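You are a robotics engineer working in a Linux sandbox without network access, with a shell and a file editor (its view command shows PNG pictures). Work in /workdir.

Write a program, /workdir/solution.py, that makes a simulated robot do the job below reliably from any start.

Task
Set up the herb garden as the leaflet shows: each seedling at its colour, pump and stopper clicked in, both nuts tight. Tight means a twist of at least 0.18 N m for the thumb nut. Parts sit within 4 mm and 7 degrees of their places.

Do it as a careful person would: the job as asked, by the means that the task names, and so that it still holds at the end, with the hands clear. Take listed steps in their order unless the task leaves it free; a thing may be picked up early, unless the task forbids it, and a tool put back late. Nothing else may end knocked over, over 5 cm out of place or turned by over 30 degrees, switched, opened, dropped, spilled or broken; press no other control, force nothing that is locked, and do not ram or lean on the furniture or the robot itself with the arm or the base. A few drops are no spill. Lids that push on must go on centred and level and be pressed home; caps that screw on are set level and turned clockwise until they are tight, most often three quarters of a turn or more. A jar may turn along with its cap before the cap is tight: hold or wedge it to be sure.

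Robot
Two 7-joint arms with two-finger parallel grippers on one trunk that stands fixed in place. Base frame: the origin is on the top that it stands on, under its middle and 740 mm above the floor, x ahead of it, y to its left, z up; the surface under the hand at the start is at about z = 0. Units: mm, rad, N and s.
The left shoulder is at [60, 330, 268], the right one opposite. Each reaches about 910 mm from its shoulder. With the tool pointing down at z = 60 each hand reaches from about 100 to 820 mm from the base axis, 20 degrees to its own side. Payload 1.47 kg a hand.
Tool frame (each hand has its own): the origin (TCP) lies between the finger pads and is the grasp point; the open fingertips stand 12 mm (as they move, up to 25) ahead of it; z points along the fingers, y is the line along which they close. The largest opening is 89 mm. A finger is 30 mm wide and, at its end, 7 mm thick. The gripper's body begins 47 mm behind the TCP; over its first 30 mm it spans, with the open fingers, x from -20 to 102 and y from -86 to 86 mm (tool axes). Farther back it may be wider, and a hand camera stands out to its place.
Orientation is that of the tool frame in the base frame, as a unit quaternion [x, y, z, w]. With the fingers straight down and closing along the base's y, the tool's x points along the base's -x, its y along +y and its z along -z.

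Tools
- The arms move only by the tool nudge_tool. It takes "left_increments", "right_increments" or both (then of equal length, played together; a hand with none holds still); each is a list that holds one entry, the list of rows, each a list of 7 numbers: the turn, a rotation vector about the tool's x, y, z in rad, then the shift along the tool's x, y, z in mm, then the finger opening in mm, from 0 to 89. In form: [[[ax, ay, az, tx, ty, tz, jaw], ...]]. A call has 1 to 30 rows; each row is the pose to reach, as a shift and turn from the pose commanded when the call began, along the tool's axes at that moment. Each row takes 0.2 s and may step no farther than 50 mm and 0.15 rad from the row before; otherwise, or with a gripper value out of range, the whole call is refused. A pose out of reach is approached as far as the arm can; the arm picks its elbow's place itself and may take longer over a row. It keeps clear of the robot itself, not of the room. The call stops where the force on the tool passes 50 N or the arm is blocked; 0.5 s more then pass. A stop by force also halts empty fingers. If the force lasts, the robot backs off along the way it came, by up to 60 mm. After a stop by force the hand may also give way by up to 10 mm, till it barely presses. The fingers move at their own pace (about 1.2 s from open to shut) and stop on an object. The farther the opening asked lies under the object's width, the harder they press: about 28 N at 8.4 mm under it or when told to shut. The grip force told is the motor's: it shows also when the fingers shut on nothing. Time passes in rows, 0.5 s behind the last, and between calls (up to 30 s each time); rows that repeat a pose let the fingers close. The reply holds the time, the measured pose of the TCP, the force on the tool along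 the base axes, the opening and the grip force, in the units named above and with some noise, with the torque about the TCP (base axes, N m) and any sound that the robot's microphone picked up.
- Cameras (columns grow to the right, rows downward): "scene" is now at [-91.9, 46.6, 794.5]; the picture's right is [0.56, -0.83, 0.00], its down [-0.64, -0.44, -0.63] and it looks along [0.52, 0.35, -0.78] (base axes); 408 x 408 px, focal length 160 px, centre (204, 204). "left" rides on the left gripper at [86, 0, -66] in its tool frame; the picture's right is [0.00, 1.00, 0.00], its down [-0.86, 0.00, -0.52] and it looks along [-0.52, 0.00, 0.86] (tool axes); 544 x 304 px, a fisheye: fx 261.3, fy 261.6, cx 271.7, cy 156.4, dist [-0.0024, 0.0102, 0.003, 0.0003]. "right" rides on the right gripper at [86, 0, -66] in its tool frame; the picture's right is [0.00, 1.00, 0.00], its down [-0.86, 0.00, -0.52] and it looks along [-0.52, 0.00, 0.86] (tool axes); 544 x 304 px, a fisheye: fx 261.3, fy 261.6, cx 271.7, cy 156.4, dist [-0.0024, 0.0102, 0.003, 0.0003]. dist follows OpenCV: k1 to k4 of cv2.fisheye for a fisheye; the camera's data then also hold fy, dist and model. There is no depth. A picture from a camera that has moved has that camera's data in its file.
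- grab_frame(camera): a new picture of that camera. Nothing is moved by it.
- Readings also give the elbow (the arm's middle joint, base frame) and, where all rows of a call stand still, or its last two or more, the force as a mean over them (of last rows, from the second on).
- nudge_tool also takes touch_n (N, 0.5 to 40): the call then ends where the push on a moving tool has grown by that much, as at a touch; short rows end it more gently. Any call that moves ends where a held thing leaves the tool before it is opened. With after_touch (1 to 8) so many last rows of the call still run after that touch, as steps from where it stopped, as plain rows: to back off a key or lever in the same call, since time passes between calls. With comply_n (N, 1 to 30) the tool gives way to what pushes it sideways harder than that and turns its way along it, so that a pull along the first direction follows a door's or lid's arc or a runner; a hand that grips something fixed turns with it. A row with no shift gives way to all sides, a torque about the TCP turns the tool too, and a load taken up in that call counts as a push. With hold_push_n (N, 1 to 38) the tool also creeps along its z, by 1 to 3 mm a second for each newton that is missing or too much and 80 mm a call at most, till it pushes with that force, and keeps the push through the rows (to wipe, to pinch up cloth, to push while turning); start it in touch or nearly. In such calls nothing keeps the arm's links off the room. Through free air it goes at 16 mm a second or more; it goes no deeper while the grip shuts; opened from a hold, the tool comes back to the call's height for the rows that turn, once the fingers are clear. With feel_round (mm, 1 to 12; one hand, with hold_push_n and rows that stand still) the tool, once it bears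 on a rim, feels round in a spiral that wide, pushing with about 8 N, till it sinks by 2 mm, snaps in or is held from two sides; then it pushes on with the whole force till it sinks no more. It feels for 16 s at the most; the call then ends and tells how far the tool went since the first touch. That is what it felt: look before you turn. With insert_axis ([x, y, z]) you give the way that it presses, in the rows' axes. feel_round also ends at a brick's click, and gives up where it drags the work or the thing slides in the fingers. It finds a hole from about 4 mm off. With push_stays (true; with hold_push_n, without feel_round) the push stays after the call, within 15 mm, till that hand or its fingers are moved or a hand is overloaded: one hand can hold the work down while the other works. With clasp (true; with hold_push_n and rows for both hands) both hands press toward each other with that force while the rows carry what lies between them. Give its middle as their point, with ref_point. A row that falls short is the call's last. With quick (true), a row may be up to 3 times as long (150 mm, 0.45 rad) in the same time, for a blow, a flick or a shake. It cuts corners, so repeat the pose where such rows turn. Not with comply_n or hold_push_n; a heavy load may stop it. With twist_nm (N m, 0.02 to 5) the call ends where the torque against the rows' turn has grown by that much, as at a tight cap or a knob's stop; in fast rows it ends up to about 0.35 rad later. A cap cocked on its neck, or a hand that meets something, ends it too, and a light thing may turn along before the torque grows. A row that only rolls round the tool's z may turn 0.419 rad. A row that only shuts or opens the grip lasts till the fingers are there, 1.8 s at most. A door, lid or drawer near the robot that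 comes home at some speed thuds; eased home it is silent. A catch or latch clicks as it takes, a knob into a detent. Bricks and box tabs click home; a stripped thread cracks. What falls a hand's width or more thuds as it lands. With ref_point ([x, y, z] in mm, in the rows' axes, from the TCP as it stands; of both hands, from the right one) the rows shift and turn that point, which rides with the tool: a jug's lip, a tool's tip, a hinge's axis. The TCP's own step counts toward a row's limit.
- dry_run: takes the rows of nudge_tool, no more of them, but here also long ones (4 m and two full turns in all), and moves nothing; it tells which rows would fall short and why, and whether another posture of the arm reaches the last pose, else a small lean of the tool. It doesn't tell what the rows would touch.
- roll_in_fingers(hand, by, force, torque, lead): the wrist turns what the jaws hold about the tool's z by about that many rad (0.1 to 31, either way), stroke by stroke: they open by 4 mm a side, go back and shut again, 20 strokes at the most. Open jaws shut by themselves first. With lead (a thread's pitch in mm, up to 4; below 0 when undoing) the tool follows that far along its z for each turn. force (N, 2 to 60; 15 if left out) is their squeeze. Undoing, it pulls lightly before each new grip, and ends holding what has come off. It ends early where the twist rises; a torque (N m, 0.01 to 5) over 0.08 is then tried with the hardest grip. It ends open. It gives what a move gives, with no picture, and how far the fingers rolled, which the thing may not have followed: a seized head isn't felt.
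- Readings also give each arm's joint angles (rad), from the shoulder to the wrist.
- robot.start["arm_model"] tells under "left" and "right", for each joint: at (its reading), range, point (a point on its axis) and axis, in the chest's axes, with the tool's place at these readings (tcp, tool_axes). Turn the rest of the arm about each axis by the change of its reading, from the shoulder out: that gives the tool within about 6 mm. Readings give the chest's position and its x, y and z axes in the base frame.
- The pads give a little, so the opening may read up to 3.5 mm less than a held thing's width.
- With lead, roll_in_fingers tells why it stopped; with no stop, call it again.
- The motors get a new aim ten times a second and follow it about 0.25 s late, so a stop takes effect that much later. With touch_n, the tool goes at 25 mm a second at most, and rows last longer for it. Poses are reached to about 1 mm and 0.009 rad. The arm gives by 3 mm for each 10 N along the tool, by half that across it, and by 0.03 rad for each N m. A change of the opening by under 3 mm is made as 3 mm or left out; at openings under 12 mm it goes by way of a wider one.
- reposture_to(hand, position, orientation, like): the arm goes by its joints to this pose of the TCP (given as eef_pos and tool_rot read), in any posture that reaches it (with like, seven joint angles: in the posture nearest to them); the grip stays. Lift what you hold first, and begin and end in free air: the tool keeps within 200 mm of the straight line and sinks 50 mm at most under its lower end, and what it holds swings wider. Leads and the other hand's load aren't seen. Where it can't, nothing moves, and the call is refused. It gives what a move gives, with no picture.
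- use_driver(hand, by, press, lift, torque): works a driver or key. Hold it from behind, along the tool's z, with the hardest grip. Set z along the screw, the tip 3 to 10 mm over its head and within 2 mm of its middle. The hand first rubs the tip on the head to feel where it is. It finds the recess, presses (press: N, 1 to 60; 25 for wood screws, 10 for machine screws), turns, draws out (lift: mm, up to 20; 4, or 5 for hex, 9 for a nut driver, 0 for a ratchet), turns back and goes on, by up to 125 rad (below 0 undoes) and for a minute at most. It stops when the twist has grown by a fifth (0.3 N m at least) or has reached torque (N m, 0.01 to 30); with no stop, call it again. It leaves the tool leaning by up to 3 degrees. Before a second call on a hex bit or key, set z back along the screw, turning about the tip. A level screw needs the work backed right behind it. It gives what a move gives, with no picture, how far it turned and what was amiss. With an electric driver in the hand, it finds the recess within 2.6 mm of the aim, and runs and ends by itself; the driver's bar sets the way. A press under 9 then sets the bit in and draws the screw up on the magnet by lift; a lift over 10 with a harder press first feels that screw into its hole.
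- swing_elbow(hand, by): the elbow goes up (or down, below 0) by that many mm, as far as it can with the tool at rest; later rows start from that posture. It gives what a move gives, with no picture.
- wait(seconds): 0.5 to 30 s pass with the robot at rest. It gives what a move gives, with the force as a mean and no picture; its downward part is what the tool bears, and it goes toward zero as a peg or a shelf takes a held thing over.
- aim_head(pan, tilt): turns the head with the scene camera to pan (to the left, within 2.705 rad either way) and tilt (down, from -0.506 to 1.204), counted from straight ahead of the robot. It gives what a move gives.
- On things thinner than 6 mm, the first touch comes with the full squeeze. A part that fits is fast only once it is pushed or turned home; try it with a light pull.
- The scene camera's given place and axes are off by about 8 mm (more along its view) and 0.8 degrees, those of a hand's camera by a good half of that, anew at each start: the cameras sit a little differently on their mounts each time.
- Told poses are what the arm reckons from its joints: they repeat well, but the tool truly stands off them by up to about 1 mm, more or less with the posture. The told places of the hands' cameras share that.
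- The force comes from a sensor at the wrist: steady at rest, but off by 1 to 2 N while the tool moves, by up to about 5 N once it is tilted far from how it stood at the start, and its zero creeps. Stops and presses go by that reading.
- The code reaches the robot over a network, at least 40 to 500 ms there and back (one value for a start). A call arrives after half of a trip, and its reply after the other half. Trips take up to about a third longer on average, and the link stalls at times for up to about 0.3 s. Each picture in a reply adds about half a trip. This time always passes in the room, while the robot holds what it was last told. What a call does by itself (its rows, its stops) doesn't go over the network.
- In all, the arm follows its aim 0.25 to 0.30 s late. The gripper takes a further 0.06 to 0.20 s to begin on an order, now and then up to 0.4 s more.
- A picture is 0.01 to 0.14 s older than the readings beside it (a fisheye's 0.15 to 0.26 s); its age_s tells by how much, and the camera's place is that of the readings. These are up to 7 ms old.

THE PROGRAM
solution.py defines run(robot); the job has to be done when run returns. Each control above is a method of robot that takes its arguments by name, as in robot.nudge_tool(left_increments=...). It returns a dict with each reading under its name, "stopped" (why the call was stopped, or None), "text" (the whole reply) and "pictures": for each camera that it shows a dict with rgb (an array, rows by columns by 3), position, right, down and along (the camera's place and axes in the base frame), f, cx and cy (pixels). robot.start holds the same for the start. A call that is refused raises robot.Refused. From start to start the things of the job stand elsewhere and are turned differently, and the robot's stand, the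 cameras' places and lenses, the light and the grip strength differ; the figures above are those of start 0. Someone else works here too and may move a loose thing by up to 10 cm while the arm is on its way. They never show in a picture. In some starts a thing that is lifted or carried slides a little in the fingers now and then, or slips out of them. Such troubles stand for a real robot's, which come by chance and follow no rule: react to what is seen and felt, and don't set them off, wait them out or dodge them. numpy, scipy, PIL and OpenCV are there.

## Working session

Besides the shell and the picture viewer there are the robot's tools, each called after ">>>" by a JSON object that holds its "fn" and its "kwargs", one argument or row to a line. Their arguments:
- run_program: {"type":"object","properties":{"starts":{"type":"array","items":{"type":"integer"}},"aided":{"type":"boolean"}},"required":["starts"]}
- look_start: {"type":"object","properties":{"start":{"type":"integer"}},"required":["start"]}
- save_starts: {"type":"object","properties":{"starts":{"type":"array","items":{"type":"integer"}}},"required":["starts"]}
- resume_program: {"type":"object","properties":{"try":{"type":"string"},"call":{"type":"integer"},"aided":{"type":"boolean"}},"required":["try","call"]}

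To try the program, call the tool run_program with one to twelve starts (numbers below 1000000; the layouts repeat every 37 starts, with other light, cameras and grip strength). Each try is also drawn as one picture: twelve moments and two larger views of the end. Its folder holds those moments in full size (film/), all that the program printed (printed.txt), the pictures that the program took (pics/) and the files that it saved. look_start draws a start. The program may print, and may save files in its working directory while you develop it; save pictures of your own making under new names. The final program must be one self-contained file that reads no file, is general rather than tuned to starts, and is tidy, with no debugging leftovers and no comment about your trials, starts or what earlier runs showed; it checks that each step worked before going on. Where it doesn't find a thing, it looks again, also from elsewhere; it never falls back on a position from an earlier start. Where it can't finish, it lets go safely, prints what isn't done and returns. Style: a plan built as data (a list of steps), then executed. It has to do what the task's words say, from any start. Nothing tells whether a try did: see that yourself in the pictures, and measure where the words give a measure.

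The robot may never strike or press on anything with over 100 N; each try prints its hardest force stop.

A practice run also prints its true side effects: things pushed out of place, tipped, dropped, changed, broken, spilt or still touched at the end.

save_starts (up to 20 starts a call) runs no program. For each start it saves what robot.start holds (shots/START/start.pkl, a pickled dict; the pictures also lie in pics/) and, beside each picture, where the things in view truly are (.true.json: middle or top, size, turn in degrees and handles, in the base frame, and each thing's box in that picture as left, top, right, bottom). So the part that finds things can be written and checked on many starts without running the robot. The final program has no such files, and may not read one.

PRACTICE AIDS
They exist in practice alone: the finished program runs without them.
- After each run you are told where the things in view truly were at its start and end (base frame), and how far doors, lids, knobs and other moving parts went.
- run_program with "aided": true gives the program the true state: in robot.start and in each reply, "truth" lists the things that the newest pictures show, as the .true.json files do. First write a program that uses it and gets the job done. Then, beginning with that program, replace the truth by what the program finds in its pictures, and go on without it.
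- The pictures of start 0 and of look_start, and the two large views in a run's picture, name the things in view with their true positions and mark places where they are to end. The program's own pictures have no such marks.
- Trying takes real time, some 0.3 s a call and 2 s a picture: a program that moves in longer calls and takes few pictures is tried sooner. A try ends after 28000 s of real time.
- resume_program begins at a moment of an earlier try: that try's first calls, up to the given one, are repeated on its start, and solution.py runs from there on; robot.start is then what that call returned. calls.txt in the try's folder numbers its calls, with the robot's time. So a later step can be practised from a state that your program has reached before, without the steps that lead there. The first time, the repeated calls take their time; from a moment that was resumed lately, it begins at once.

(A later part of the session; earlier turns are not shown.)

```bash
cd /workdir; cat src/g_bench.py src/h_grasps.py
```

```text
# ---------------------------------------------------------------- the two hands at the table

PARKING = ((90, 400, 500), (115, 400, 500), (65, 400, 500), (90, 250, 560), (40, 250, 560), (0, 230, 560), (-35, 230, 560))
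TALLEST = 270
MOUNT_PLAY = np.array([4, 4, 7, 0.008, 0.008, 0.008])


class Bench:
    """Moves the hands about the table and keeps track of what stands on it."""

    def __init__(self, robot):
        self.link = Link(robot)
        self.hands = [Hand(self.link, side) for side in ("left", "right")]
        self.things = [Thing(name) for name, kind in KINDS.items() for _ in range(kind.count)]
        pictures = robot.start["pictures"]
        scene = View(pictures["scene"], gains=white_balance(pictures["scene"]))
        self.wall = find_wall([scene] + [hand.view(pictures[hand.side]) for hand in self.hands])
        self.middle = carry(inverse(self.wall), scene.onto(scene.centre, 0.0))[1]
        self.area = (-840, -40), (self.middle - 720, self.middle + 800)
        self.unexplored = [block(around(6000), around(6000), (0, TALLEST))]
        self.doubts, self.spots = [], np.zeros((0, 3))
        self.fixed = HEAD_POLE + [solid for hand in self.hands for solid in hand.arm.column()]
        self.parking = {hand: self.parking_place(hand) for hand in self.hands}

    def named(self, name):
        return [thing for thing in self.things if thing.name == name]

    def other(self, hand):
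        return self.hands[hand is self.hands[0]]

    def resting(self, *without):
        carried = [hand.load for hand in self.hands]
        return [thing for thing in self.things if thing.pose is not None and thing not in (*without, *carried)]

    def solids(self, *without):
        return [TABLE_TOP, block((-25, 500), around(6000), (0, 2000), pose=self.wall), *self.unexplored,
                *(piece.placed(thing.pose) for thing in self.resting(*without) for piece in thing.kind.hull)]

    def scenery(self, point, *without):
        """The things that may stand before or behind a point in a close picture."""
        near = [thing for thing in self.resting(*without) if norm(thing.middle[:2] - point[:2]) < thing.kind.reach + 200]
        robot = [solid for solid in self.fixed if solid.distance(point) < 250]
        return [(robot, np.eye(4))] * bool(robot) + [(thing.kind.model, thing.pose) for thing in near]

    def relocate(self, thing, pose):
        """Notes that a thing has moved, and with it all that is fitted together with it."""
        motion = pose @ np.linalg.inv(thing.pose)
        for member in self.things:
            if member.root is thing.root:
                member.pose = motion @ member.pose

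    def free_spots(self, thing, kind, towards):
        """Poses for a thing on the bare table in the attitude of a kind, well apart and the handiest first."""
        spots = self.spots[self.spots[:, 2] > min(kind.reach + 30, 110)] * (1, 1, 0)
        detour = norm(spots - thing.middle) + 0.5 * norm(spots - towards) + 2 * np.maximum(norm(spots) - 500, 0)
        balls, solids, chosen = part_balls(kind), self.solids(thing)[1:], []
        for spot in spots[np.argsort(detour)]:
            if len(chosen) < 30 and all(norm(spot - other) > 60 for other in chosen):
                poses = np.array([standing(spot, yaw) @ kind.rest for yaw in kind.headings(np.pi / 4)])
                clear = poses[clearance(balls_at(poses, balls), solids + HEAD_POLE) > 30]
                chosen += [spot] * bool(len(clear))
                yield from clear

    def body(self, hand, parked=True):
        """The rest of the robot, as it stands or as it will once the other hand is parked."""
        other = self.other(hand)
        return HEAD_POLE + other.solids(other.arm.postures([self.parking[other]])[0][0] if parked else other.joints)

    def parking_place(self, hand):
        """A pose beside the table's middle that the hand can swing to without nearing the wall."""
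        arm, outward = hand.arm, np.sign(hand.arm.base[1])
        for bearing, radius, height in PARKING:
            bearing *= outward * DEG
            sweep = np.linspace(arm.bearing(origin(hand.pose)), bearing, 12)
            way = arm.base + np.c_[np.cos(sweep), np.sin(sweep), 0 * sweep] * np.r_[[200] * 11, radius][:, None]
            if carry(inverse(self.wall), way)[:, 0].max() < -170:
                break
        return tool_down(way[-1] + height * UP, bearing + np.pi)

    def park(self, hand):
        if norm(origin(hand.pose) - origin(self.parking[hand])) > 10:
            hand.go(self.parking[hand], self.solids(), self.body(hand, parked=False))

    def travel(self, hand, goal):
        """Brings a hand to a pose by a clear way, with the other hand parked."""
        self.park(self.other(hand))
        hand.go(goal, self.solids(), self.body(hand))

    def sight(self, camera, points, solids=()):
        """How well a hand's camera in a pose would show each of the points, from 0 to 1."""
        local = carry(inverse(camera), points)
        distance = norm(local)
        across, down = (unit(local[:, :2]) * np.arccos(local[:, 2:] / distance[:, None])).T
        seen = (np.abs(across) < 0.9) & (np.abs(down) < 0.52) & ((down < 0.1) | (np.abs(across) < 0.25))
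        if solids:
            seen[seen] = first_hits(solids, origin(camera), points[seen] - origin(camera))[0] > 1
        return seen * np.minimum(520 / distance, 1) ** 2

    def blinds(self, hand, joints):
        """What may stand between a hand's camera and the table."""
        upright = [piece.placed(thing.pose) for thing in self.resting() if thing.name in BY_THE_WALL for piece in thing.kind.hull]
        return upright + self.fixed + hand.arm.links(joints)

    def vantages(self, hands, points, weights, aims, distance, used):
        """Hands and clear poses by how much they show of the weighted points, unlike the views used so far."""
        turns = np.array([tool_down((0, 0, 0), yaw * DEG, pitch * DEG) for pitch in (-31, -15, 0) for yaw in range(0, 360, 20)])
        offsets = -distance * (turns @ CAMERA)[:, :3, 2] - (turns @ CAMERA)[:, :3, 3]
        poses = np.array([shift(*(aim + offset)) @ turn for aim in aims for offset, turn in zip(offsets, turns)])
        choices = []
        for hand in hands:
            near = poses[(norm(poses[:, :2, 3] - hand.arm.base[:2]) < 760) & (poses[:, 0, 3] > -150)]
            if not len(near):
                continue
            joints, reached = hand.arm.postures(near, margin=0.25)
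            idle = bool(used) and used[-1].mount is not hand.mount
            for pose, posture in zip(near[reached], joints[reached]):
                novelty = min([2, *(norm(turn_between(view.tool, pose)) + norm(origin(view.tool) - origin(pose)) / 300 for view in used)])
                appeal = novelty / (1 + 0.15 * idle + 0.05 * np.abs(posture - hand.joints).max() + 0.1 * abs(posture[4]))
                choices.append((appeal * self.sight(pose @ CAMERA, points) @ weights, appeal, hand, pose, posture))
        solids, bodies, checked = self.solids(), {hand: self.body(hand) for hand in hands}, []
        for hope, appeal, hand, pose, posture in sorted(choices, key=lambda choice: -choice[0])[:300]:
            while checked and checked[-1][0] >= hope:
                yield checked.pop()[1:]
            if hope > 0 and min(hand.room(posture[None], solids, bodies[hand], 89))[0] > 30:
                gain = appeal * self.sight(pose @ CAMERA, points, self.blinds(hand, posture)) @ weights
                checked = sorted([*checked, (gain, hand, pose)], key=lambda choice: choice[0])
        yield from (choice[1:] for choice in reversed(checked))

    def snapshot(self, hands, points, weights, aims, distance, views):
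        """Adds a picture from the best vantage that a hand can get to, and returns that hand."""
        for hand, pose in itertools.islice(self.vantages(hands, points, weights, aims, distance, views), 8):
            with contextlib.suppress(NoWay):
                self.travel(hand, pose)
                views.append(hand.look())
                return hand
        return None

    def views_of(self, hand, thing, distances):
        """Pictures of a thing from different sides, as many as the hand can get."""
        points, views = carry(thing.pose, thing.kind.corners), []
        aims = [carry(thing.pose, (share * thing.kind.reach, 0, thing.kind.height)) for share in (0, -0.5, 0.5)]
        for distance in distances:
            self.snapshot([hand], points, np.ones(len(points)), aims, distance, views)
        return views

    def survey(self, focus=None):
        """Looks over the table, first round a focus if there is one, till the things without a pose are found."""
        lost = [thing for thing in self.things if thing.pose is None]
        points, aims = (level_grid(self.wall, *self.area, cell).reshape(-1, 3) for cell in (50, 190))
        unseen, views, before = np.ones(len(points)), [], []
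        if focus is not None:
            aims = np.vstack([aims, focus * (1, 1, 0)])

        def trust(point):
            aside = abs(carry(inverse(self.wall), point)[1] - self.middle - 100) if focus is None else 2 * norm(point - focus)
            return 0.4 ** sum(norm((point - doubt)[:2]) < 25 for doubt in self.doubts) / (1 + (aside / 700) ** 4)

        for radius, looks in zip((110, 200, 400, 1000, 2000), (6 if focus is None else 2, 3, 3, 4, 4)):
            wanted = 1 if focus is None else np.exp(-0.5 * (norm(points - focus) / radius) ** 2)
            for _ in range(looks):
                if hand := self.snapshot(self.hands, points, unseen * wanted, aims, 520 if focus is None else 420, views):
                    unseen *= 1 - 0.7 * self.sight(views[-1].pose, points, self.blinds(hand, hand.joints))
            for thing in lost:
                thing.pose = None
            chart = Chart(views, self.wall, *self.area, 4.0)
            scores = search(chart, self.things, self.fixed, trust, spilt=focus is not None)
            doubtful = [thing for thing, score in scores.items() if score < 0.6
                        and not any(name == thing.name and norm(thing.middle - place) < 25 for name, place in before)]
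            if len(scores) == len(lost) and not doubtful:
                break
            before = [(thing.name, thing.middle) for thing in scores]
            points = np.vstack([points, *(carry(thing.pose, (0, 0, thing.kind.height)) for thing in doubtful)])
            unseen = np.append(unseen, [25 * (0.7 - scores[thing]) for thing in doubtful])
        if focus is None:
            self.unexplored, self.spots = [], chart.bare_spots()
        for thing in lost:
            if thing.pose is None:
                raise GiveUp(f"the {thing.name} was not found")
        return views

    def explore(self):
        """Finds everything, and the spots of bare table that are clear of the wooden rests under the parts."""
        views = self.survey()
        for hand in self.hands:
            views += self.calibrate(hand, views)
        for thing in self.things:
            if thing.name not in BY_THE_WALL:
                thing.pose = measure(thing, views, 8, self.scenery(thing.middle, thing), turned=True).pose
            if thing.kind.support:
                footprint = thing.kind.hull[0].placed(standing(origin(thing.pose) * (1, 1, 0) - UP, heading(thing.pose)))
                self.spots[:, 2] = np.minimum(self.spots[:, 2], footprint.distance(self.spots * (1, 1, 0)) - 25)

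    def examine(self, thing, slack, spilt=False):
        """Measures a thing closely from several sides and tells whether it is there. If spilt, it may lie any way."""
        hand = min(self.hands, key=lambda hand: norm(thing.middle - hand.arm.base))
        views = self.views_of(hand, thing, (320, 280, 400) if thing.kind.reach > SMALL else (220, 220, 340))
        if not views:
            return False
        others, place = self.scenery(thing.middle, thing), standing(thing.middle * (1, 1, 0))
        guesses = [thing] + [Thing(thing.name, place @ kind.rest) for kind in ATTITUDES[thing.name] if spilt and kind is not thing.kind]
        fit = max((measure(guess, views, slack, others, turned=spilt) for guess in guesses), key=lambda fit: fit.quality)
        note("locate", thing, fit)
        if fit.quality > 0.4:
            self.relocate(thing, fit.pose)
        return fit.quality > 0.4

    def seek(self, thing):
        """Finds a thing again that is not where it was taken to be."""
        if (thing.base or thing.askew or thing.kind.reach > SMALL) and self.examine(thing, 25):
            return
        if thing.base or any(rider.base is thing for rider in self.things):
            raise Trouble(f"the {thing.name} cannot be made out")
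        former, focus = thing.pose, thing.middle * (1, 1, 0)
        for _ in range(3):
            thing.pose, thing.askew = None, False
            try:
                self.survey(focus)
            finally:
                thing.pose = former if thing.pose is None else thing.pose
            if self.examine(thing, 10, spilt=True):
                return
            self.doubts.append(thing.middle)

    def calibrate(self, hand, far_views):
        """Finds how a hand's camera sits on its mount from several views of one thing, and returns those."""
        for thing in [*self.named("tank"), *self.named("deck"), *self.named("lamp"), *self.named("basket")]:
            if norm(thing.middle - hand.arm.base) < 640:
                views = self.views_of(hand, thing, (300, 220, 220, 300))
                if len(views) >= 3:
                    own = views + [view for view in far_views if view.mount is hand.mount]
                    others = self.scenery(thing.middle, thing)
                    thing.pose = measure(thing, own, 10, others, turned=True).pose
                    fit = measure(thing, own, 8, others, MOUNT_PLAY)
                    if fit.quality > 0.4:
                        thing.pose = fit.pose
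                        return views
                    hand.mount[:] = 0
        return []
# ---------------------------------------------------------------- choosing grasps

PITCHES = np.arange(-60, 61, 10) * DEG
PAD_BACK, FINGER_HALF = 11.0, 15.0
APPROACH_GAP, RELEASE_GAP, TABLE_GAP = 16.0, 9.0, 3.0
AWKWARD = 6.5


@functools.cache
def grips(kind):
    """The tool's poses in a part's frame in which it can hold the part, and how awkward each is."""
    x, y, z = carry(kind.rest, (0, kind.across, kind.waist))
    poses, costs = [], []
    for (rank, hold), slide, roll, pitch, yaw in itertools.product(enumerate(kind.holds), kind.slides, kind.rolls, PITCHES,
                                                                   (0, np.pi) if kind.facets == 1 else (0,)):
        pads = (x + slide, y, max(z, hold + PAD_BACK * np.cos(pitch) + FINGER_HALF * abs(np.sin(pitch))))
        poses.append(inverse(kind.rest) @ tool_down(pads, yaw, pitch) @ spin(x=roll) @ shift(z=PAD_BACK - finger_tips(kind.width)))
        costs.append((0.3 * rank + abs(slide) / 25) * (2.5 if kind.tilt else 1) + 10 * abs(roll))
    poses, costs = np.array(poses), np.array(costs)
    fits = clearance(balls_at(poses, gripper_balls(round(kind.width + APPROACH_GAP))), kind.hull) > 1
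    return poses[fits], costs[fits]


def squared(kind, held):
    """A part's pose in the tool frame once the closing fingers have turned and centred it."""
    pads = shift(z=finger_tips(kind.width) - PAD_BACK)
    held = pads @ spin(*np.cross(held[:3, 1], (0, np.sign(held[1, 1]), 0))) @ inverse(pads) @ held
    return shift(y=-carry(held, (0, kind.across, 0))[1]) @ held


def strain(bench, hand, poses, opening, rise, without):
    """How awkward tool poses are for a hand that comes down from rise above them; infinite if impossible."""
    arm, flat = hand.arm, poses.reshape(-1, 4, 4)
    sideways, slant = np.abs(flat[:, 2, 1]), np.arccos(np.clip(-flat[:, 2, 2], -1, 1))
    costs = 4 * sideways + 2 * slant ** 2 + slant / 2
    left = np.flatnonzero((norm(flat[:, :2, 3] - arm.base[:2]) < 880) & (slant < 1.15) & (sideways < 0.5))
    for setback in hand.setbacks:
        gaps = np.sum(((flat - setback)[:, :3] / (0.9, 0.9, 0.9, 70)) ** 2, (1, 2))
        costs += 2 * np.exp(-gaps) + 2 * np.exp(-12 * gaps)
    solids, body = bench.solids(*without), bench.body(hand)
    for height in (0, rise):
        if len(left):
            joints, reached = arm.postures(shift(z=height) @ flat[left])
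            left, joints = left[reached], joints[reached]
        if len(left):
            from_things, from_body = hand.room(joints, solids, body, opening)
            slack = np.minimum(joints - arm.low, arm.high - joints).min(1)
            costs[left] += (2 * np.maximum(1 - from_things / 10, 0) ** 2 + 3 * np.maximum(1 - from_body / 35, 0) ** 2
                            + 2 * np.maximum(1 - slack / 0.45, 0) ** 2 + 0.3 * np.abs(joints[:, 4])
                            + 3 * np.maximum(0.7 - np.abs(joints[:, [3, 5]]), 0).sum(1))
            left = left[(from_things > 0.5) & (from_body > 3)]
    if len(left):
        aloft = flat[left]
        aloft[:, 2, 3] = 260
        costs[left] += 4 * (clearance(balls_at(aloft, gripper_balls(round(opening))), body) < 5)
    result = np.full(len(flat), np.inf)
    result[left] = costs[left]
    return result.reshape(poses.shape[:-2])


def headroom(kind):
    """How far above its grip a hand has a part clear of its fingers and in sight."""
    return kind.top - min(kind.holds) + 32


@dataclass
class Goal:
    """Where a part is to be let go of, coming down from rise above; with upright, by a tool that is not pitched."""
    pose: np.ndarray
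    rise: float
    upright: bool = False


@dataclass
class Grasp:
    """A hand, a thing, the turn that stands for the thing's pose and the tool's pose in that turned frame."""
    cost: float
    hand: Hand
    thing: Thing
    turn: np.ndarray
    grip: np.ndarray

    @property
    def tool(self):
        return self.thing.pose @ self.turn @ self.grip


def leaving(bench, hand, thing, pose, held):
    """The cost of picking a thing up from a pose, for each of its turns and each of the grips held."""
    kind = thing.kind
    return strain(bench, hand, pose @ kind.turns[:, None] @ held, kind.width + APPROACH_GAP, headroom(kind), [thing])


def arriving(bench, hand, thing, goal, held):
    """The same for setting it down at a goal."""
    kind = thing.kind
    costs = strain(bench, hand, goal.pose @ kind.turns[:, None] @ held, kind.width + RELEASE_GAP, goal.rise, [thing])
    return costs + np.where(goal.upright & (held[:, 2, 2] > -0.99), np.inf, 0)


def best_grasp(bench, things, goal, hands, stay=0.0):
    """The least awkward way to take one of the things to a goal, if any. stay weighs a turn of the tool."""
    found = []
    for hand, thing in itertools.product(hands, things):
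        kind = thing.kind
        held, costs = grips(kind)
        costs = costs + arriving(bench, hand, thing, goal, held).min(0)
        held, costs = held[np.isfinite(costs)], costs[np.isfinite(costs)]
        if len(held):
            likeness = np.einsum("tgab,ab->tg", (thing.pose @ kind.turns[:, None] @ held)[..., :3, :3], hand.pose[:3, :3])
            total = costs + leaving(bench, hand, thing, thing.pose, held) + stay * np.sqrt(np.abs(3 - likeness))
            turn, grip = np.unravel_index(np.argmin(total), total.shape)
            found.append(Grasp(total[turn, grip], hand, thing, kind.turns[turn], held[grip]))
    return min((grasp for grasp in found if np.isfinite(grasp.cost)), key=lambda grasp: grasp.cost, default=None)


def on_table(kind, spot):
    return Goal(raised(spot, TABLE_GAP), headroom(kind))


def staging(bench, thing, goal):
    """The cost of taking a thing to a goal by way of the table, and where to put it there.

    It is stood upright if that is easy enough, and else laid where it can be stood upright next.
    """
    start, upright, best = thing.pose, KINDS[thing.name], (np.inf, thing, None)
    held, costs = grips(thing.kind)
    exits = [(hand, costs + leaving(bench, hand, thing, start, held).min(0)) for hand in bench.hands]
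    exits = [(hand, held[costs < np.inf], costs[costs < np.inf]) for hand, costs in exits if costs.min() < np.inf]
    for kind in [kind for kind in ATTITUDES[thing.name] if kind.tilt <= thing.kind.tilt and exits]:
        found = []
        for spot in bench.free_spots(thing, kind, origin(goal.pose)) if best[0] > 2 * AWKWARD else ():
            first = min(np.min(costs + arriving(bench, hand, thing, on_table(kind, spot), held)) for hand, held, costs in exits)
            if first < np.inf:
                thing.pose = spot
                onward = goal if kind is upright else on_table(upright, standing(thing.middle * (1, 1, 0)))
                second, thing.pose = best_grasp(bench, [thing], onward, bench.hands), start
                if second:
                    detour = norm(origin(spot) - thing.middle) / 300 + 5 * (kind is not upright)
                    found.append((first + second.cost + detour, thing, on_table(kind, spot)))
            if len(found) >= (6 if kind is upright else 16):
                break
        best = min([best, *found], key=lambda choice: choice[0])
    return best
```

```bash
cd /workdir; cat src/i_job.py src/j_steps.py
```

```text
# ---------------------------------------------------------------- handling parts

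SEEN = 0.25


class Missing(Trouble):
    """A thing is not where it was taken to be."""

    def __init__(self, thing):
        super().__init__(f"the {thing.name} is not where it was")
        self.thing = thing


class Worker:
    """Picks parts up, carries them and lets go of them."""

    def __init__(self, bench):
        self.bench = bench

    def hover(self, hand, tool, height):
        """Brings a hand to a height above a tool pose, or as near to that as it reaches."""
        bench = self.bench
        poses = np.array([raised(tool, height * share) for share in (1, 0.85, 0.7, 0.55)])
        joints, reached = hand.arm.postures(poses)
        goal = poses[np.argmax(reached & (hand.room(joints, [], bench.body(hand), hand.width)[1] > 3))]
        try:
            if norm((origin(goal) - origin(hand.pose))[:2]) > 20 or norm(turn_between(goal, hand.pose)) > 0.3:
                bench.travel(hand, goal)
            elif goal[2, 3] > hand.pose[2, 3] - 5:
                hand.move(goal)
            else:
                hand.descend(goal)
        except NoWay:
            hand.setbacks.append(tool)
            raise

    def locate(self, thing, views, slack, turned=False):
        fit = measure(thing, views, slack, self.bench.scenery(thing.middle, thing), turned=turned)
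        note("locate", thing, fit)
        if fit.quality < (SEEN / 2 if norm(origin(fit.pose) - origin(thing.pose)) < 1.5 else SEEN):
            raise Missing(thing)
        self.bench.relocate(thing, fit.pose)

    def mind_neighbours(self, thing, view):
        """Measures the small things round a thing anew, as far as a view shows them."""
        for other in self.bench.resting(thing):
            if other.base is None and other.kind.reach < SMALL and norm((other.middle - thing.middle)[:2]) < thing.kind.reach + 120:
                fit = measure(other, [view], 8, self.bench.scenery(other.middle, other))
                if fit.quality > 0.5 and fit.count > 30:
                    note("locate", other, fit)
                    other.pose = fit.pose

    def fetch(self, things, goal):
        """Takes one of the things into a hand that can bring it to a goal, by way of the table if need be."""
        bench = self.bench
        for relays_left in (4, 3, 2, 1, 0):
            grasp = best_grasp(bench, things, goal, bench.hands)
            direct = grasp.cost if grasp else np.inf
            if direct < AWKWARD or not relays_left:
                break
            cost, thing, spot = min((staging(bench, thing, goal) for thing in things), key=lambda choice: choice[0])
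            if cost < direct:
                self.stand(self.pick(best_grasp(bench, [thing], spot, bench.hands), spot), spot)
                things = [thing]
            elif grasp:
                break
            else:
                self.make_room(things[0])
        return self.pick(grasp, goal)

    def make_room(self, thing):
        """Moves the nearest loose neighbour of a hemmed-in thing farther off."""
        bench = self.bench
        loose = [other for other in bench.resting(thing) if other.base is None and other.kind.holds]
        gaps = {other: min(piece.placed(other.pose).distance(thing.middle) for piece in other.kind.hull) for other in loose}
        for other in sorted((other for other in loose if gaps[other] < 100), key=gaps.get):
            for spot in bench.free_spots(other, other.kind, other.middle):
                aside = on_table(other.kind, spot)
                if norm(origin(spot) - thing.middle) > other.kind.reach + 150 and (grasp := best_grasp(bench, [other], aside, bench.hands)):
                    return self.stand(self.pick(grasp, aside), aside)
        raise Missing(thing)

    def approach(self, grasp, goal):
        """Brings the open fingers over a thing, measuring it on the way, and returns the grasp as corrected."""
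        if grasp is None:
            raise Trouble("no hand can take the part to its place")
        hand, thing, kind = grasp.hand, grasp.thing, grasp.thing.kind
        note("pick", grasp)
        hand.grip(kind.width + APPROACH_GAP)
        in_sight = np.clip(65 / max(-grasp.tool[2, 0], 0.1), headroom(kind), headroom(kind) + 70)
        for height, slack in ((in_sight, 14), (headroom(kind), 4)):
            self.hover(hand, grasp.tool, height)
            view = hand.look()
            try:
                self.locate(thing, [view], slack, turned=slack > 10)
            except Missing:
                hand.setbacks.append(grasp.tool)
                raise
            if slack > 10:
                self.mind_neighbours(thing, view)
            elif thing.name == "nut" and not (thing.base or thing.askew):
                thing.pose = right_way_round(thing, view)
            grasp = best_grasp(self.bench, [thing], goal, [hand], stay=3)
            if grasp is None or thing.kind is not kind:
                raise Trouble(f"the {thing.name} needs another grasp")
        self.hover(hand, grasp.tool, headroom(kind))
        return grasp

    def pick(self, grasp, goal):
        grasp = self.approach(grasp, goal)
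        hand, thing, kind = grasp.hand, grasp.thing, grasp.thing.kind
        with hand.dipping():
            hand.descend(grasp.tool)
            hand.grip(kind.width - kind.squeeze)
            note("gripped", hand, grasp.tool)
            if not hand.holds(kind):
                hand.grip(kind.width + APPROACH_GAP)
                raise Missing(thing)
            hand.load, hand.load_pose = thing, squared(kind, inverse(hand.pose) @ thing.pose @ grasp.turn)
            if thing.askew and hand.move(raised(hand.pose, 10), step=2, touch_n=10):
                self.release(hand, thing.pose)
                raise Trouble(f"the {thing.name} is stuck")
            thing.askew = False
        return hand

    def check_load(self, hand, view):
        """Notes it if the load has slid in the fingers."""
        thing, tool, model = hand.load, hand.pose, hand.load.kind.model
        if not hand.holds(thing.kind):
            raise Trouble(f"the {thing.name} has slipped out of the fingers")
        pads = standing(carry(tool, (0, 0, finger_tips(hand.width) - PAD_BACK)), heading(tool @ spin(z=np.pi / 2)) - np.pi / 2)
        steady, slid = measure_held(thing.kind, tool @ hand.load_pose, pads, view, self.bench.scenery(origin(tool)))
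        note("load", hand, steady)
        note("load", hand, slid)
        if slid.count > 30 and slid.quality > max(steady.quality + (0.1 if slid.count > 300 else 0.25), 0.4):
            hand.load_pose = inverse(tool) @ slid.pose
            view.screens[-1] = model, slid.pose

    def aim(self, hand, goal):
        """The turn of a goal's pose at which a hand best sets down its load, if there is one."""
        costs = arriving(self.bench, hand, hand.load, goal, inverse(hand.load_pose)[None])[:, 0]
        return hand.load.kind.turns[np.argmin(costs)] if np.isfinite(costs.min()) else None

    def release(self, hand, pose):
        """Lets go of the load, which comes to rest in a pose."""
        thing = hand.load
        thing.pose, hand.load = pose, None
        hand.grip(max(hand.width + RELEASE_GAP, 16))
        hand.rise(headroom(thing.kind))

    def stand(self, hand, *spots):
        """Puts the load on the table, at a spot if one is given. If something is in the way, it tries one more."""
        bench, thing = self.bench, hand.load
        for last_try in (False, True):
            spots = itertools.chain(spots, (on_table(kind, pose) for kind in (KINDS[thing.name], thing.kind)
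                                            for pose in bench.free_spots(thing, kind, origin(hand.pose))))
            for spot in spots:
                if (turn := self.aim(hand, spot)) is not None:
                    break
            else:
                raise Trouble(f"there is no room to put the {thing.name} down")
            self.hover(hand, spot.pose @ turn @ inverse(hand.load_pose), spot.rise)
            self.check_load(hand, hand.look())
            with hand.dipping():
                if hand.lower(spot.pose @ turn @ inverse(hand.load_pose), 5) < 5 or last_try:
                    return self.release(hand, raised(spot.pose, -TABLE_GAP))
            bench.spots[norm(bench.spots[:, :2] - spot.pose[:2, 3]) < 60, 2] = 0
            spots = ()

    def free_hands(self):
        for hand in self.bench.hands:
            if hand.load:
                self.stand(hand)

    def stand_down(self):
        """Puts down whatever is still held and takes both hands out of the way."""
        self.bench.link.calls = 0
        for _ in range(3):
            with contextlib.suppress(Trouble):
                for hand in self.bench.hands:
                    hand.load = hand.load if hand.load and hand.holds(hand.load.kind) else None
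                self.free_hands()
                for hand in sorted(self.bench.hands, key=lambda hand: hand.pose[2, 3]):
                    self.bench.park(hand)
                return
# ---------------------------------------------------------------- the steps of the leaflet

TIGHT = 0.25
PECKS = ((0, 0), (2, 0), (-2, 0), (0, 1.5), (0, -1.5), (4, 0), (-4, 0), (2, 1.5), (-2, -1.5), (2, -1.5), (-2, 1.5))
ATTEMPTS = 12


def set_in(hand, tool, depth):
    """Lowers the load into a loose seat, feeling for the opening where it catches."""
    for radius in (4, 4, 7, 0):
        above = hand.lower(tool, depth + 5)
        if above < 3 + depth / 6:
            return
        if radius:
            hand.feel(8, radius)
            tool = raised(hand.pose, tool[2, 3] - hand.pose[2, 3])
    raise Trouble(f"the {hand.load.name} does not go in")


def tuck_in(hand, tool, depth):
    """Dips one corner of the deck into the tank, slides it up to the walls and then lays the deck level."""
    seat = tool @ hand.load_pose
    end = -1 if inverse(hand.load_pose)[0, 3] > 0 else 1
    corner = np.array([end * DECK_LONG / 2, -DECK_WIDE / 2, 0])

    def tucked(along, across, height, slant):
        slope = slant * (depth + 0.5)
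        return (seat @ shift(*corner + (end * along, -across, height)) @ spin(slope / DECK_WIDE, end * slope / DECK_LONG)
                @ shift(*-corner) @ inverse(hand.load_pose))

    hand.move(tucked(-4, -4, depth + 12, 1), step=10)
    hand.settle(tucked(-4, -4, depth + 12, 1))
    if hand.move(tucked(-4, -4, 4.5, 1), step=3, touch_n=4):
        raise Trouble("the deck does not go in")
    note("dipped", hand, tucked(-4, -4, 4.5, 1))
    hand.move(tucked(3, 2.5, 4.5, 1), step=2)
    note("slid", hand, tucked(3, 2.5, 4.5, 1))
    hand.follow([tucked(2.5, 2, 4.5, slant) for slant in (0.8, 0.6, 0.4, 0.2, 0)])
    note("levelled", hand, tucked(2.5, 2, 4.5, 0))
    if hand.lower(tucked(2, 1.5, 0, 0), 4.5) > 4:
        raise Trouble("the deck does not go in")


def peck_in(hand, tool, depth):
    """Tries a long load's foot at places round its opening in turn, as feeling round would only tilt it."""
    across = tool[:3, 1]
    for forth, aside in PECKS:
        aim = shift(*forth * np.cross(across, UP) + aside * across) @ tool
        if hand.lower(aim, depth + 4) < depth - 8:
            return set_in(hand, aim, depth)
        hand.rise(5)
    raise Trouble(f"the {hand.load.name} does not go in")


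def drop_in(hand, tool, depth):
    """Holds the load well inside its opening, from where it settles by itself."""
    if hand.move(raised(tool, depth + 5), step=5, touch_n=5) or hand.move(tool, step=4, touch_n=4):
        note("touched", hand, tool)
        if hand.pose[2, 3] > tool[2, 3] + 6:
            raise Trouble(f"the {hand.load.name} does not go in")


def click_in(hand, tool, depth):
    """Presses the load home till it clicks."""
    hand.link.clicked = False
    if hand.lower(tool, depth + 5) > depth - 2.5:
        hand.feel(8, 4)
    hand.press(tool[2, 3] - 7)
    if not hand.link.clicked:
        raise Trouble(f"the {hand.load.name} does not click in")


def tighten(worker, nut):
    """Runs a nut down its stud till it is tight."""
    goal = Goal(nut.pose, headroom(nut.kind), upright=True)
    grasp = worker.approach(best_grasp(worker.bench, [nut], goal, worker.bench.hands, stay=1), goal)
    with grasp.hand.dipping():
        grasp.hand.descend(raised(grasp.tool, 3))
        rolled = grasp.hand.screw(TIGHT)
    if rolled is None:
        raise Missing(nut)


@dataclass
class Step:
    """One part, its seat on a base, how it gets there and from how far above the seat it is guided in.

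    looks are the heights for pictures on the way; a part that hides its base has it measured beforehand instead.
    drop is the height at which it is let go of, and mark is a model of what shows the seat itself.
    """
    part: str
    base: str
    seat: np.ndarray
    fit: Callable
    depth: float
    looks: tuple
    hides: bool = False
    drop: float = 0.0
    mark: list = None
    finish: Callable = None


PLAN = [
    Step("pump", "tank", shift(RING_X, 0, TANK_FLOOR), click_in, 8, (85, 22)),
    Step("deck", "tank", shift(z=LEDGE), tuck_in, 10, (60,), hides=True),
    Step("stopper", "deck", shift(STOPPER_X, 0, DECK_THICK - FLANGE), click_in, 9, (60, 25)),
    *(Step("basket", "deck", shift(*hole, DECK_THICK - BASKET_RIM), drop_in, 30, (70, 45), drop=10.5) for hole in HOLES.values()),
    *(Step(herb, "deck", shift(*hole, DECK_THICK - BASKET_RIM + BASKET_FLOOR), set_in, 25, (95, 62)) for herb, hole in HOLES.items()),
    *(Step("post", "tank", shift(end * SOCKET_X, 0, SOCKET_FLOOR), peck_in, 54, (90, 66)) for end in ENDS),
    Step("lamp", "tank", shift(z=SOCKET_FLOOR + POST_SHOULDER), set_in, 28, (60,), hides=True),
    *(Step("nut", "lamp", shift(end * SOCKET_X, 0, NUT_SEAT), set_in, 8, (70, 45), drop=6, mark=STUD, finish=tighten) for end in ENDS),
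]


class Fitting:
    """One step of the plan under way. An attempt goes on from wherever the one before was cut short."""

    def __init__(self, worker, step):
        self.worker, self.bench, self.step = worker, worker.bench, step
        self.base = self.bench.named(step.base)[0]
        self.hand, self.part, self.finished, self.misses = None, None, False, 0

    @property
    def goal(self):
        return Goal(raised(self.base.pose @ self.step.seat, self.step.drop), self.step.looks[0], self.step.finish is tighten)

    def attempt(self):
        if self.part is None:
            self.hand = self.holder()
            self.place()
        if self.step.finish and not self.finished:
            self.step.finish(self.worker, self.part)
            self.part.pose, self.finished = raised(self.part.pose, -self.step.drop), True
        self.inspect()

    def holder(self):
        """The hand with the part in it. A part that has missed its seat twice is put down and taken anew."""
        for hand in self.bench.hands:
            if hand.load and self.misses < 2:
                return hand
        self.worker.free_hands()
        loose = [thing for thing in self.bench.named(self.step.part) if thing.base is None]
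        loose = [thing for thing in loose if thing.askew] or loose
        if self.step.hides:
            self.preview(loose)
        self.misses = 2
        hand, self.misses = self.worker.fetch(loose, self.goal), 0
        return hand

    def preview(self, loose):
        grasp = best_grasp(self.bench, loose, self.goal, self.bench.hands)
        hand = grasp.hand if grasp else min(self.bench.hands, key=lambda hand: norm(self.base.middle - hand.arm.base))
        if views := self.bench.views_of(hand, self.base, (260, 260)):
            self.worker.locate(self.base, views, 6)

    def place(self):
        step, worker, hand, part = self.step, self.worker, self.hand, self.hand.load
        self.misses += 1
        if (turn := worker.aim(hand, self.goal)) is None:
            self.misses += 1
            raise Trouble(f"the {step.part} cannot reach its place as it is held")
        for height in step.looks:
            worker.hover(hand, self.goal.pose @ turn @ inverse(hand.load_pose), height)
            view = hand.look()
            worker.check_load(hand, view)
            if not step.hides:
                worker.locate(self.base, [view], 8 if height == step.looks[0] else 3)
        seat = self.goal.pose
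        if step.mark:
            marked = self.base.pose @ shift(*origin(step.seat)[:2], self.base.kind.height)
            fit = fit_model(step.mark, marked, [view], np.array([2.0, 2, 0, 0, 0, 0]), (5, 3, 2, 2))
            note("locate", Thing("stud", marked), fit)
            seat = fit.pose @ inverse(marked) @ seat if fit.quality > SEEN else seat
        tool = seat @ turn @ inverse(hand.load_pose)
        worker.hover(hand, tool, step.looks[-1])
        with hand.dipping():
            step.fit(hand, tool, step.depth)
            worker.release(hand, hand.pose @ hand.load_pose)
        self.part, self.finished, part.base = part, False, self.base
        part.pose = raised(seat, 0 if step.finish else -step.drop) @ turn

    def inspect(self):
        """Makes sure by a picture that the part sits in its seat, and where in doubt by more of them."""
        bench, part, hand = self.bench, self.part, self.hand
        hand.rise(40)
        views = [hand.look()]
        for more in ((), (200 + part.kind.reach / 2,) * 2):
            views += bench.views_of(hand, part, more)
            with contextlib.suppress(Missing):
                self.worker.locate(self.base, views, 6)
            others = bench.scenery(part.middle, part)
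            seated = measure(part, views, 3, others)
            note("locate", part, seated)
            if seated.quality > 0.45 and norm(origin(seated.pose) - origin(part.pose)) < 3.5:
                return
        astray = measure(Thing(part.name, part.pose, askew=True), views, 15, others)
        note("locate", part, astray)
        gap = norm(carry(astray.pose, part.kind.corners).mean(0) - carry(part.pose, part.kind.corners).mean(0))
        if max(astray.quality, seated.quality) < SEEN or (gap > 3.5 and astray.quality > seated.quality + 0.1):
            part.pose = astray.pose
            raise Missing(part)

    def recover(self, trouble):
        """Finds what has slipped out of the fingers or is not where it was."""
        for hand in self.bench.hands:
            if hand.load and not hand.holds(hand.load.kind):
                part, seat, hand.load = hand.load, self.base.pose @ self.step.seat, None
                below = origin(hand.pose @ hand.load_pose)
                part.askew = bool(norm((below - origin(seat))[:2]) < 20)
                part.pose = standing(origin(seat) if part.askew else below * (1, 1, 0), heading(hand.pose @ hand.load_pose))
                hand.grip(part.kind.width + APPROACH_GAP)
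                self.bench.seek(part)
        if isinstance(trouble, Missing):
            self.worker.free_hands()
            if trouble.thing is self.part:
                self.part.base, self.part.askew, self.part = None, True, None
            self.bench.doubts.append(trouble.thing.middle)
            self.bench.seek(trouble.thing)
        if self.step.finish and self.part is None:
            self.keep_threaded()

    def keep_threaded(self):
        """Counts a nut that sits on the stud as placed, since lifting it would take the post along."""
        for nut in self.bench.named(self.step.part):
            x, y, z = origin(nut.pose) - origin(self.goal.pose)
            if nut.askew and nut.kind.tilt == 0 and np.hypot(x, y) < 4 and z < 5:
                self.part, self.finished, nut.base, nut.askew, nut.pose = nut, False, self.base, False, self.goal.pose


def persist(attempt, recover=None):
    """Makes attempts till one works."""
    trouble = None
    for _ in range(ATTEMPTS):
        try:
            if trouble and recover:
                recover(trouble)
            return attempt()
        except Trouble as error:
            trouble = error
            note("TROUBLE", trouble)
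            print(f"Trying again: {trouble}")
    raise GiveUp(str(trouble))


def run(robot):
    bench = Bench(robot)
    worker, to_do = Worker(bench), list(PLAN)
    try:
        persist(bench.explore)
        while to_do:
            note("STEP", to_do[0].part)
            fitting = Fitting(worker, to_do[0])
            persist(fitting.attempt, fitting.recover)
            to_do.pop(0)
    except GiveUp as reason:
        print(f"Stopped, as {reason}. Not done: {', '.join(step.part for step in to_do)}.")
    finally:
        worker.stand_down()
```

```bash
cd /workdir; cat tools/slips.py tools/n.sh dev/notes.py dev/quick.py dev/record.py; python3 tools/slips.py 2>&1 | tail -40
```

```text
import pickle,glob,sys
for f in sorted(glob.glob('/workdir/runs/*/log.pkl')):
    run=f.split('/')[-2]
    if run<(sys.argv[1:] or ['017'])[0] or run[:3] in('023',): continue
    log=pickle.load(open(f,'rb')); st={}
    for i,(n,kw,r) in enumerate(log):
        s=r.get('stopped') or ''
        if 'left the' in s or 'slid' in s:
            side='left' if 'left_increments' in kw or kw.get('hand')=='left' else 'right'
            j=i
            while j>0 and (log[j][2].get(side+'_grip_force') is None or j==i or log[j][2][side+'_grip_force']>5): j-=1
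            print(run,i,n,r['time_s'],'gripped at',j+1,log[j+1][2]['time_s'],st.get(side+'_eef_pos'),'->',r.get(side+'_eef_pos'),st.get(side+'_gripper_width'),r.get(side+'_gripper_width'),r.get('heard'))
        st.update(r)
#!/bin/bash
# n.sh RUN [grep args]
r=$1; shift
sed -E "s/.(left|right) joints allow a turn about the tool's z of.: /T/; s/; the commanded pose is now the measured one//; s/ sp\[.*//; s/'stopped': 'stopped in row [0-9]+ \((left|right) hand\): //; s/'the (left|right) tool went since the first touch'/went/; s/it sank and bears again, or is held from two sides/SANK/; s/\[-?0.0 -?0.0 -?0.0\]//g" /workdir/runs/$r/notes.txt | cut -c1-210 | if [ $# -gt 0 ]; then grep "$@"; else cat; fi
_B=[]
def _f(v,n=1): return '['+' '.join(f'{x:.{n}f}' for x in v)+']'
def _d(a,b): return _f(carry(inverse(a),origin(b)))+_f(turn_between(a,b)/DEG)
_out=open('notes.txt','w')
def note(what,*a):
    L=_B[0].link; s=f'{L.calls:4d} {L.readings["time_s"]:5.0f} {what} '
    if what=='locate': s+=f'{a[0].name} q{a[1].quality:.2f} n{a[1].count} {_d(a[0].pose,a[1].pose)} at {_f(origin(a[1].pose))} sp{_f(a[1].spread*[1,1,1,57,57,57])}'
    elif what=='pick': g=a[0]; s+=f'{g.thing.name} {g.hand.side} c{g.cost:.1f} pitch {np.degrees(np.arccos(-g.grip[2,2].clip(-1,1))):.0f} at {_f(origin(g.thing.pose))}'
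    elif what=='load': h,f=a; s+=f'{h.load.name} q{f.quality:.2f} n{f.count} {_d(h.pose@h.load_pose,f.pose)} sp{_f(f.spread*[1,1,1,57,57,57])}'
    elif a and isinstance(a[0],Hand):
        h=a[0]; s+=f'{h.side} p{_f(origin(h.pose))} F{_f(h.reading("contact_force"))} M{_f(h.reading("moment"),2)} w{h.width} g{h.reading("grip_force")}'+(f' off{_f(origin(h.pose)-origin(a[1]))}' if len(a)>1 else '')+' '+' '.join(map(str,a[2:]))
    else: s+=' '.join(map(str,a))
    if what in('locate','load') and 'truth' in L.readings and (what=='load' or a[0].name!='stud'):
        t=a[0] if what=='locate' else a[0].load; P=a[1].pose if what=='locate' else a[0].pose@a[0].load_pose
        c=carry(P,(0,0,t.kind.height/2)); T=[x for x in L.readings['truth'] if t.name in x['name']]
        if T:
            x=min(T,key=lambda x:norm(x['centre']-c)); d=x['centre']-c
            if what=='load': d=P[:3,:3].T@d
            s=s.split(' sp[')[0]+f' T{_f(d)}t{x["tilt"]}'
    _out.write(s+'\n'); _out.flush()
_init=Bench.__init__
def _binit(self,robot): _init(self,robot); _B[:]=[self]
Bench.__init__=_binit
def extra(r): return {k:v for k,v in r.items() if not k.startswith(('left_','right_','chest','head','time_s','pictures','text','truth','stops so far')) and v}
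import base64,time,traceback
_explore=Bench.explore
def _cached(b):
    st=b.link.robot.start; key=str((st['left_eef_pos'],st['right_eef_pos'],int(np.sum(st['pictures']['scene']['rgb'])//2000000)))
    if key in CACHE:
        poses,mounts,spots=_pickle.loads(base64.b64decode(CACHE[key]))
        for t,p in zip(b.things,poses): t.pose=p
        for h,m in zip(b.hands,mounts): h.mount[:]=m
        b.spots=spots.astype(float); b.unexplored=[]
    else:
        _explore(b)
        open('cache.txt','w').write(repr(key)+':'+repr(base64.b64encode(_pickle.dumps(([t.pose for t in b.things],[h.mount for h in b.hands],b.spots.astype(np.float16)))))+',\n')
Bench.explore=_cached
import pickle as _pickle
class _Recorder:
    def __init__(self, robot):
        self._r, self.start, self.Refused, self.log, self.n = robot, robot.start, robot.Refused, [], 0
        self.log.append(('start', {}, robot.start))
    def __getattr__(self, name):
        def call(**kw):
            self.n += 1
            if self.n > 2000: raise SystemExit('budget')
            reply = getattr(self._r, name)(**kw)
            self.log.append((name, kw, reply))
            return reply
        return call
    def save(self):
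        log = []
        for name, kw, reply in self.log:
            reply = dict(reply)
            reply['pictures'] = {c: {**p, 'rgb': cv2.imencode('.png', np.asarray(p['rgb'], np.uint8))[1].tobytes()} for c, p in reply.get('pictures', {}).items()}
            log.append((name, kw, reply))
        _pickle.dump(log, open('log.pkl', 'wb'))
_run = run
def run(robot):
    np.set_printoptions(suppress=True, precision=2, linewidth=200)
    rec = _Recorder(robot)
    try: _run(rec)
    finally: rec.save()
017_start6 41 nudge_tool 73.1 gripped at 40 70.8 [189.8, 192.8, 192.8] -> [189.3, 193.3, 283.5] 16.0 6.5 None
018_start6 225 reposture_to 433.4 gripped at 217 419.1 [326.3, -599.2, 339.6] -> [297.9, -635.0, 365.4] 8.0 0.0 thud
018_start6 248 reposture_to 472.8 gripped at 240 457.1 [324.8, -603.2, 336.0] -> [289.6, -643.9, 364.3] 8.0 0.0 thud, thud
022_start4 106 nudge_tool 237.0 gripped at 105 234.9 [223.7, 138.7, 29.0] -> [224.3, 138.4, 100.0] 33.4 23.9 None
027_start21 119 reposture_to 288.0 gripped at 116 281.4 [95.8, -49.8, 121.0] -> [120.1, -32.8, 116.3] 34.0 23.9 None
027_start22 352 nudge_tool 716.8 gripped at 350 712.4 [291.3, 24.1, 143.2] -> [291.4, 24.3, 212.6] 32.5 28.9 thud
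027_start23 183 reposture_to 375.3 gripped at 180 367.9 [320.7, 539.0, 422.6] -> [180.0, 246.5, 415.9] 12.1 0.9 thud
027_start23 212 nudge_tool 418.0 gripped at 209 411.6 [173.5, 234.1, 152.8] -> [173.5, 233.8, 429.0] 12.1 1.5 None
```

```bash
cd /workdir; cat tools/dev.py; cat tools/build.py; ls runs/027_start23; tail -30 runs/027_start23/printed.txt | cut -c1-220
```

```text
import glob,sys,pickle,json,os
for _f in sorted(glob.glob('/workdir/src/*.py')): exec(compile(open(_f).read(),_f,'exec'))
np.set_printoptions(suppress=True,precision=2,linewidth=200)
CAM_AT=None
def loadpic(path):
    p=json.load(open(path[:-4]+'.json')); p['rgb']=cv2.imread(path)[...,::-1].copy(); return p
def mount_of():
    return pose_of((86,0,-66),np.array([[0,1,0],[-0.8559,0,-0.5171],[-0.5171,0,0.8559]]).T)
def loadview(path,mount,opening=89):
    p=loadpic(path); v=View(p,mount=mount); v.tool=v.told@inverse(mount_of()); v.screens=[(finger_pieces(opening),v.tool)]; return v
def draw(view,items,scale=3,crop=True,gamma=0.7,others=(),pad=15):
    im=cv2.resize((255*(np.clip(view.rgb,0,255)/255)**gamma).astype(np.uint8)[...,::-1],None,fx=scale,fy=scale,interpolation=cv2.INTER_CUBIC); allp=[]
    for pieces,pose in items:
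        e=visible_edges(pieces,pose,view,others)
        if not len(e.points): continue
        px,n=e.seen(view,pose); f,_,t=find_edges(view,e,pose,2); allp.append(px)
        for a,b,w in zip(px,f,t):
            good=w*np.exp(-.5*norm(a-b)**2)>0.4
            cv2.circle(im,tuple(np.int32((a+0.5)*scale*16-8)),16,(255,255,0) if good else (0,0,255),-1,cv2.LINE_AA,4)
    if crop and allp:
        a=np.vstack(allp); lo=np.maximum(a.min(0)-pad,0)*scale; hi=(a.max(0)+pad)*scale
        im=im[int(lo[1]):int(hi[1]),int(lo[0]):int(hi[0])]
    return im
def sheet(ims,path='/workdir/pics/m.png',W=1800):
    rows=[];cur=[];w=0
    for im in ims:
        im=im[:,:W]
        if w+im.shape[1]>W: rows.append(cur);cur=[];w=0
        cur.append(im);w+=im.shape[1]+2
    rows.append(cur); out=[]
    for r in rows:
        H=max(i.shape[0] for i in r); x=np.hstack([np.pad(i,((0,H-i.shape[0]+2),(0,2),(0,0))) for i in r]); out.append(np.pad(x,((0,0),(0,max(0,W+4-x.shape[1])),(0,0)))[:,:W+4])
    cv2.imwrite(path,np.vstack(out))
def say(n,f): print(n,origin(f.pose),'yaw %.2f lean %.2f q %.2f n %d'%(heading(f.pose)/DEG,lean(f.pose)/DEG,f.quality,f.count),f.spread*[1,1,1,57,57,57])
def loadlog(run):
    log=pickle.load(open(f'/workdir/runs/{run}/log.pkl','rb'))
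    for n,kw,r in log:
        for p in r['pictures'].values(): p['rgb']=cv2.imdecode(np.frombuffer(p['rgb'],np.uint8),1)
    return log
def logviews(log):
    link=type('L',(),{})(); link.readings=dict(log[0][2]); hands={s:Hand(link,s) for s in('left','right')}; out=[]
    for s in hands: hands[s].view(log[0][2]['pictures'][s])
    for i,(n,kw,r) in enumerate(log):
        link.readings.update(r)
        if n=='grab_frame' and kw['camera'] in hands:
            v=hands[kw['camera']].view(r['pictures'][kw['camera']]); v.side=kw['camera']; v.call=i; v.readings=dict(link.readings); out.append(v)
    return out
def show(v,gamma=.75): return (255*(np.clip(v.rgb,0,255)/255)**gamma).astype(np.uint8)[...,::-1].copy()
NAMES={'tank':'tank','planting deck':'deck','grow lamp':'lamp','post':'post','pump':'pump','stopper':'stopper','basket':'basket','nut':'nut','basil':'basil','thyme':'thyme','mint':'mint','sage':'sage'}
def truths(k):
    T_={}
    for f in glob.glob(f'/workdir/shots/{k%37}/pics/*.true.json'):
        j=json.load(open(f))
        for t in (j if isinstance(j,list) else j.get('things',[])): T_[t['name'],tuple(t['centre'])]=t
    out=[]
    for t in T_.values():
        for a,b in NAMES.items():
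            if a in t['name']:
                c=np.array(t['centre']); P=standing(c,t['yaw']*DEG); h=KINDS[b].height
                if b=='pump' and t['tilt']>45: P=P@spin(y=-np.pi/2)
                out.append((b,P@shift(z=-h/2),t))
    return out
def tri(*obs):
    A=np.zeros((3,3));b=np.zeros(3)
    for v,p in obs:
        r=v.rays(np.array(p,float)); M=np.eye(3)-np.outer(r,r); A+=M; b+=M@origin(v.pose)
    return np.linalg.solve(A,b)
def wallof(log):
    st=log[0][2]; p=st['pictures']; link=type('L',(),{})(); link.readings=dict(st)
    sc=View(p['scene'],gains=white_balance(p['scene']))
    return find_wall([sc]+[Hand(link,s).view(p[s]) for s in('left','right')]), sc.onto(sc.centre,0.)
def runviews(run):
    import base64
    log=loadlog(run); V=logviews(log); k=int(run.split('start')[1])
    f=[c for c in sorted(glob.glob(f'/workdir/runs/*_start{k}/cache.txt')) if c.split('/')[-2]<=run]
    if f:
        poses,mounts,spots=pickle.loads(base64.b64decode(list(eval('{'+open(f[-1]).read()+'}').values())[0]))
        for v in V: v.mount[:]=mounts[v.side=='right']
    return log,{v.call:v for v in V}
def crop(v,point,r=50,scale=3,gamma=.75):
    c=np.int32(v.project(np.array(point,float))); im=np.pad(show(v,gamma),((r,r),(r,r),(0,0))); c=np.clip(c,0,v.size-1)
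    return cv2.resize(im[c[1]:c[1]+2*r,c[0]:c[0]+2*r],None,fx=scale,fy=scale,interpolation=cv2.INTER_CUBIC)
def cached_bench(k):
    import base64
    exec(open('/workdir/tools/fake.py').read(),globals())
    f=sorted(glob.glob(f'/workdir/runs/*_start{k}/cache.txt'))[-1]
    poses,mounts,spots=pickle.loads(base64.b64decode(list(eval('{'+open(f).read()+'}').values())[0]))[:3]
    b=Bench(Fake(k%37)); b.unexplored=[]; b.spots=spots.astype(float)
    for t,p in zip(b.things,poses): t.pose=p
    return b
def loadsurvey(run):
    n,log=pickle.load(open(f'/workdir/surveys/{run}.pkl','rb'))
    for _,kw,r in log:
        for p in r['pictures'].values(): p['rgb']=cv2.imdecode(np.frombuffer(p['rgb'],np.uint8),1)
    V=logviews(log); return log,V[:n],V[n:]
import glob,sys
src='\n\n'.join(open(f).read().rstrip('\n')+'\n' for f in sorted(glob.glob('/workdir/src/*.py')))
for extra in [a for a in sys.argv[1:] if a!='fresh']:
    if extra.endswith('quick.py'): src+='\n\nCACHE={\n'+''.join(open(f).read() for f in sorted(glob.glob('/workdir/runs/*/cache.txt')) if f.split('/')[-2]>'018' and 'fresh' not in sys.argv)+'}\n'
    src+='\n\n'+open(extra).read()
open('/workdir/solution.py','w').write(src)
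cache.txt
calls.txt
film
film.png
log.pkl
notes.txt
pics
printed.txt
solution.py
Trying again: stopped (left hand): the held thing left the tool; the commanded pose is now the measured one
Trying again: stopped in row 8 (left hand): the held thing left the tool; the commanded pose is now the measured one
Trying again: the deck is not where it was
Trying again: the deck is not where it was
Trying again: the deck is not where it was
Trying again: the deck is not where it was
Trying again: the deck is not where it was
Trying again: the deck is not where it was
Trying again: the deck is not where it was
Trying again: the deck is not where it was
Trying again: the deck is not where it was
Trying again: the deck is not where it was
Stopped, as the deck is not where it was. Not done: deck, stopper, basket, basket, basket, basket, basil, thyme, mint, sage, post, post, lamp, nut, nut.
```

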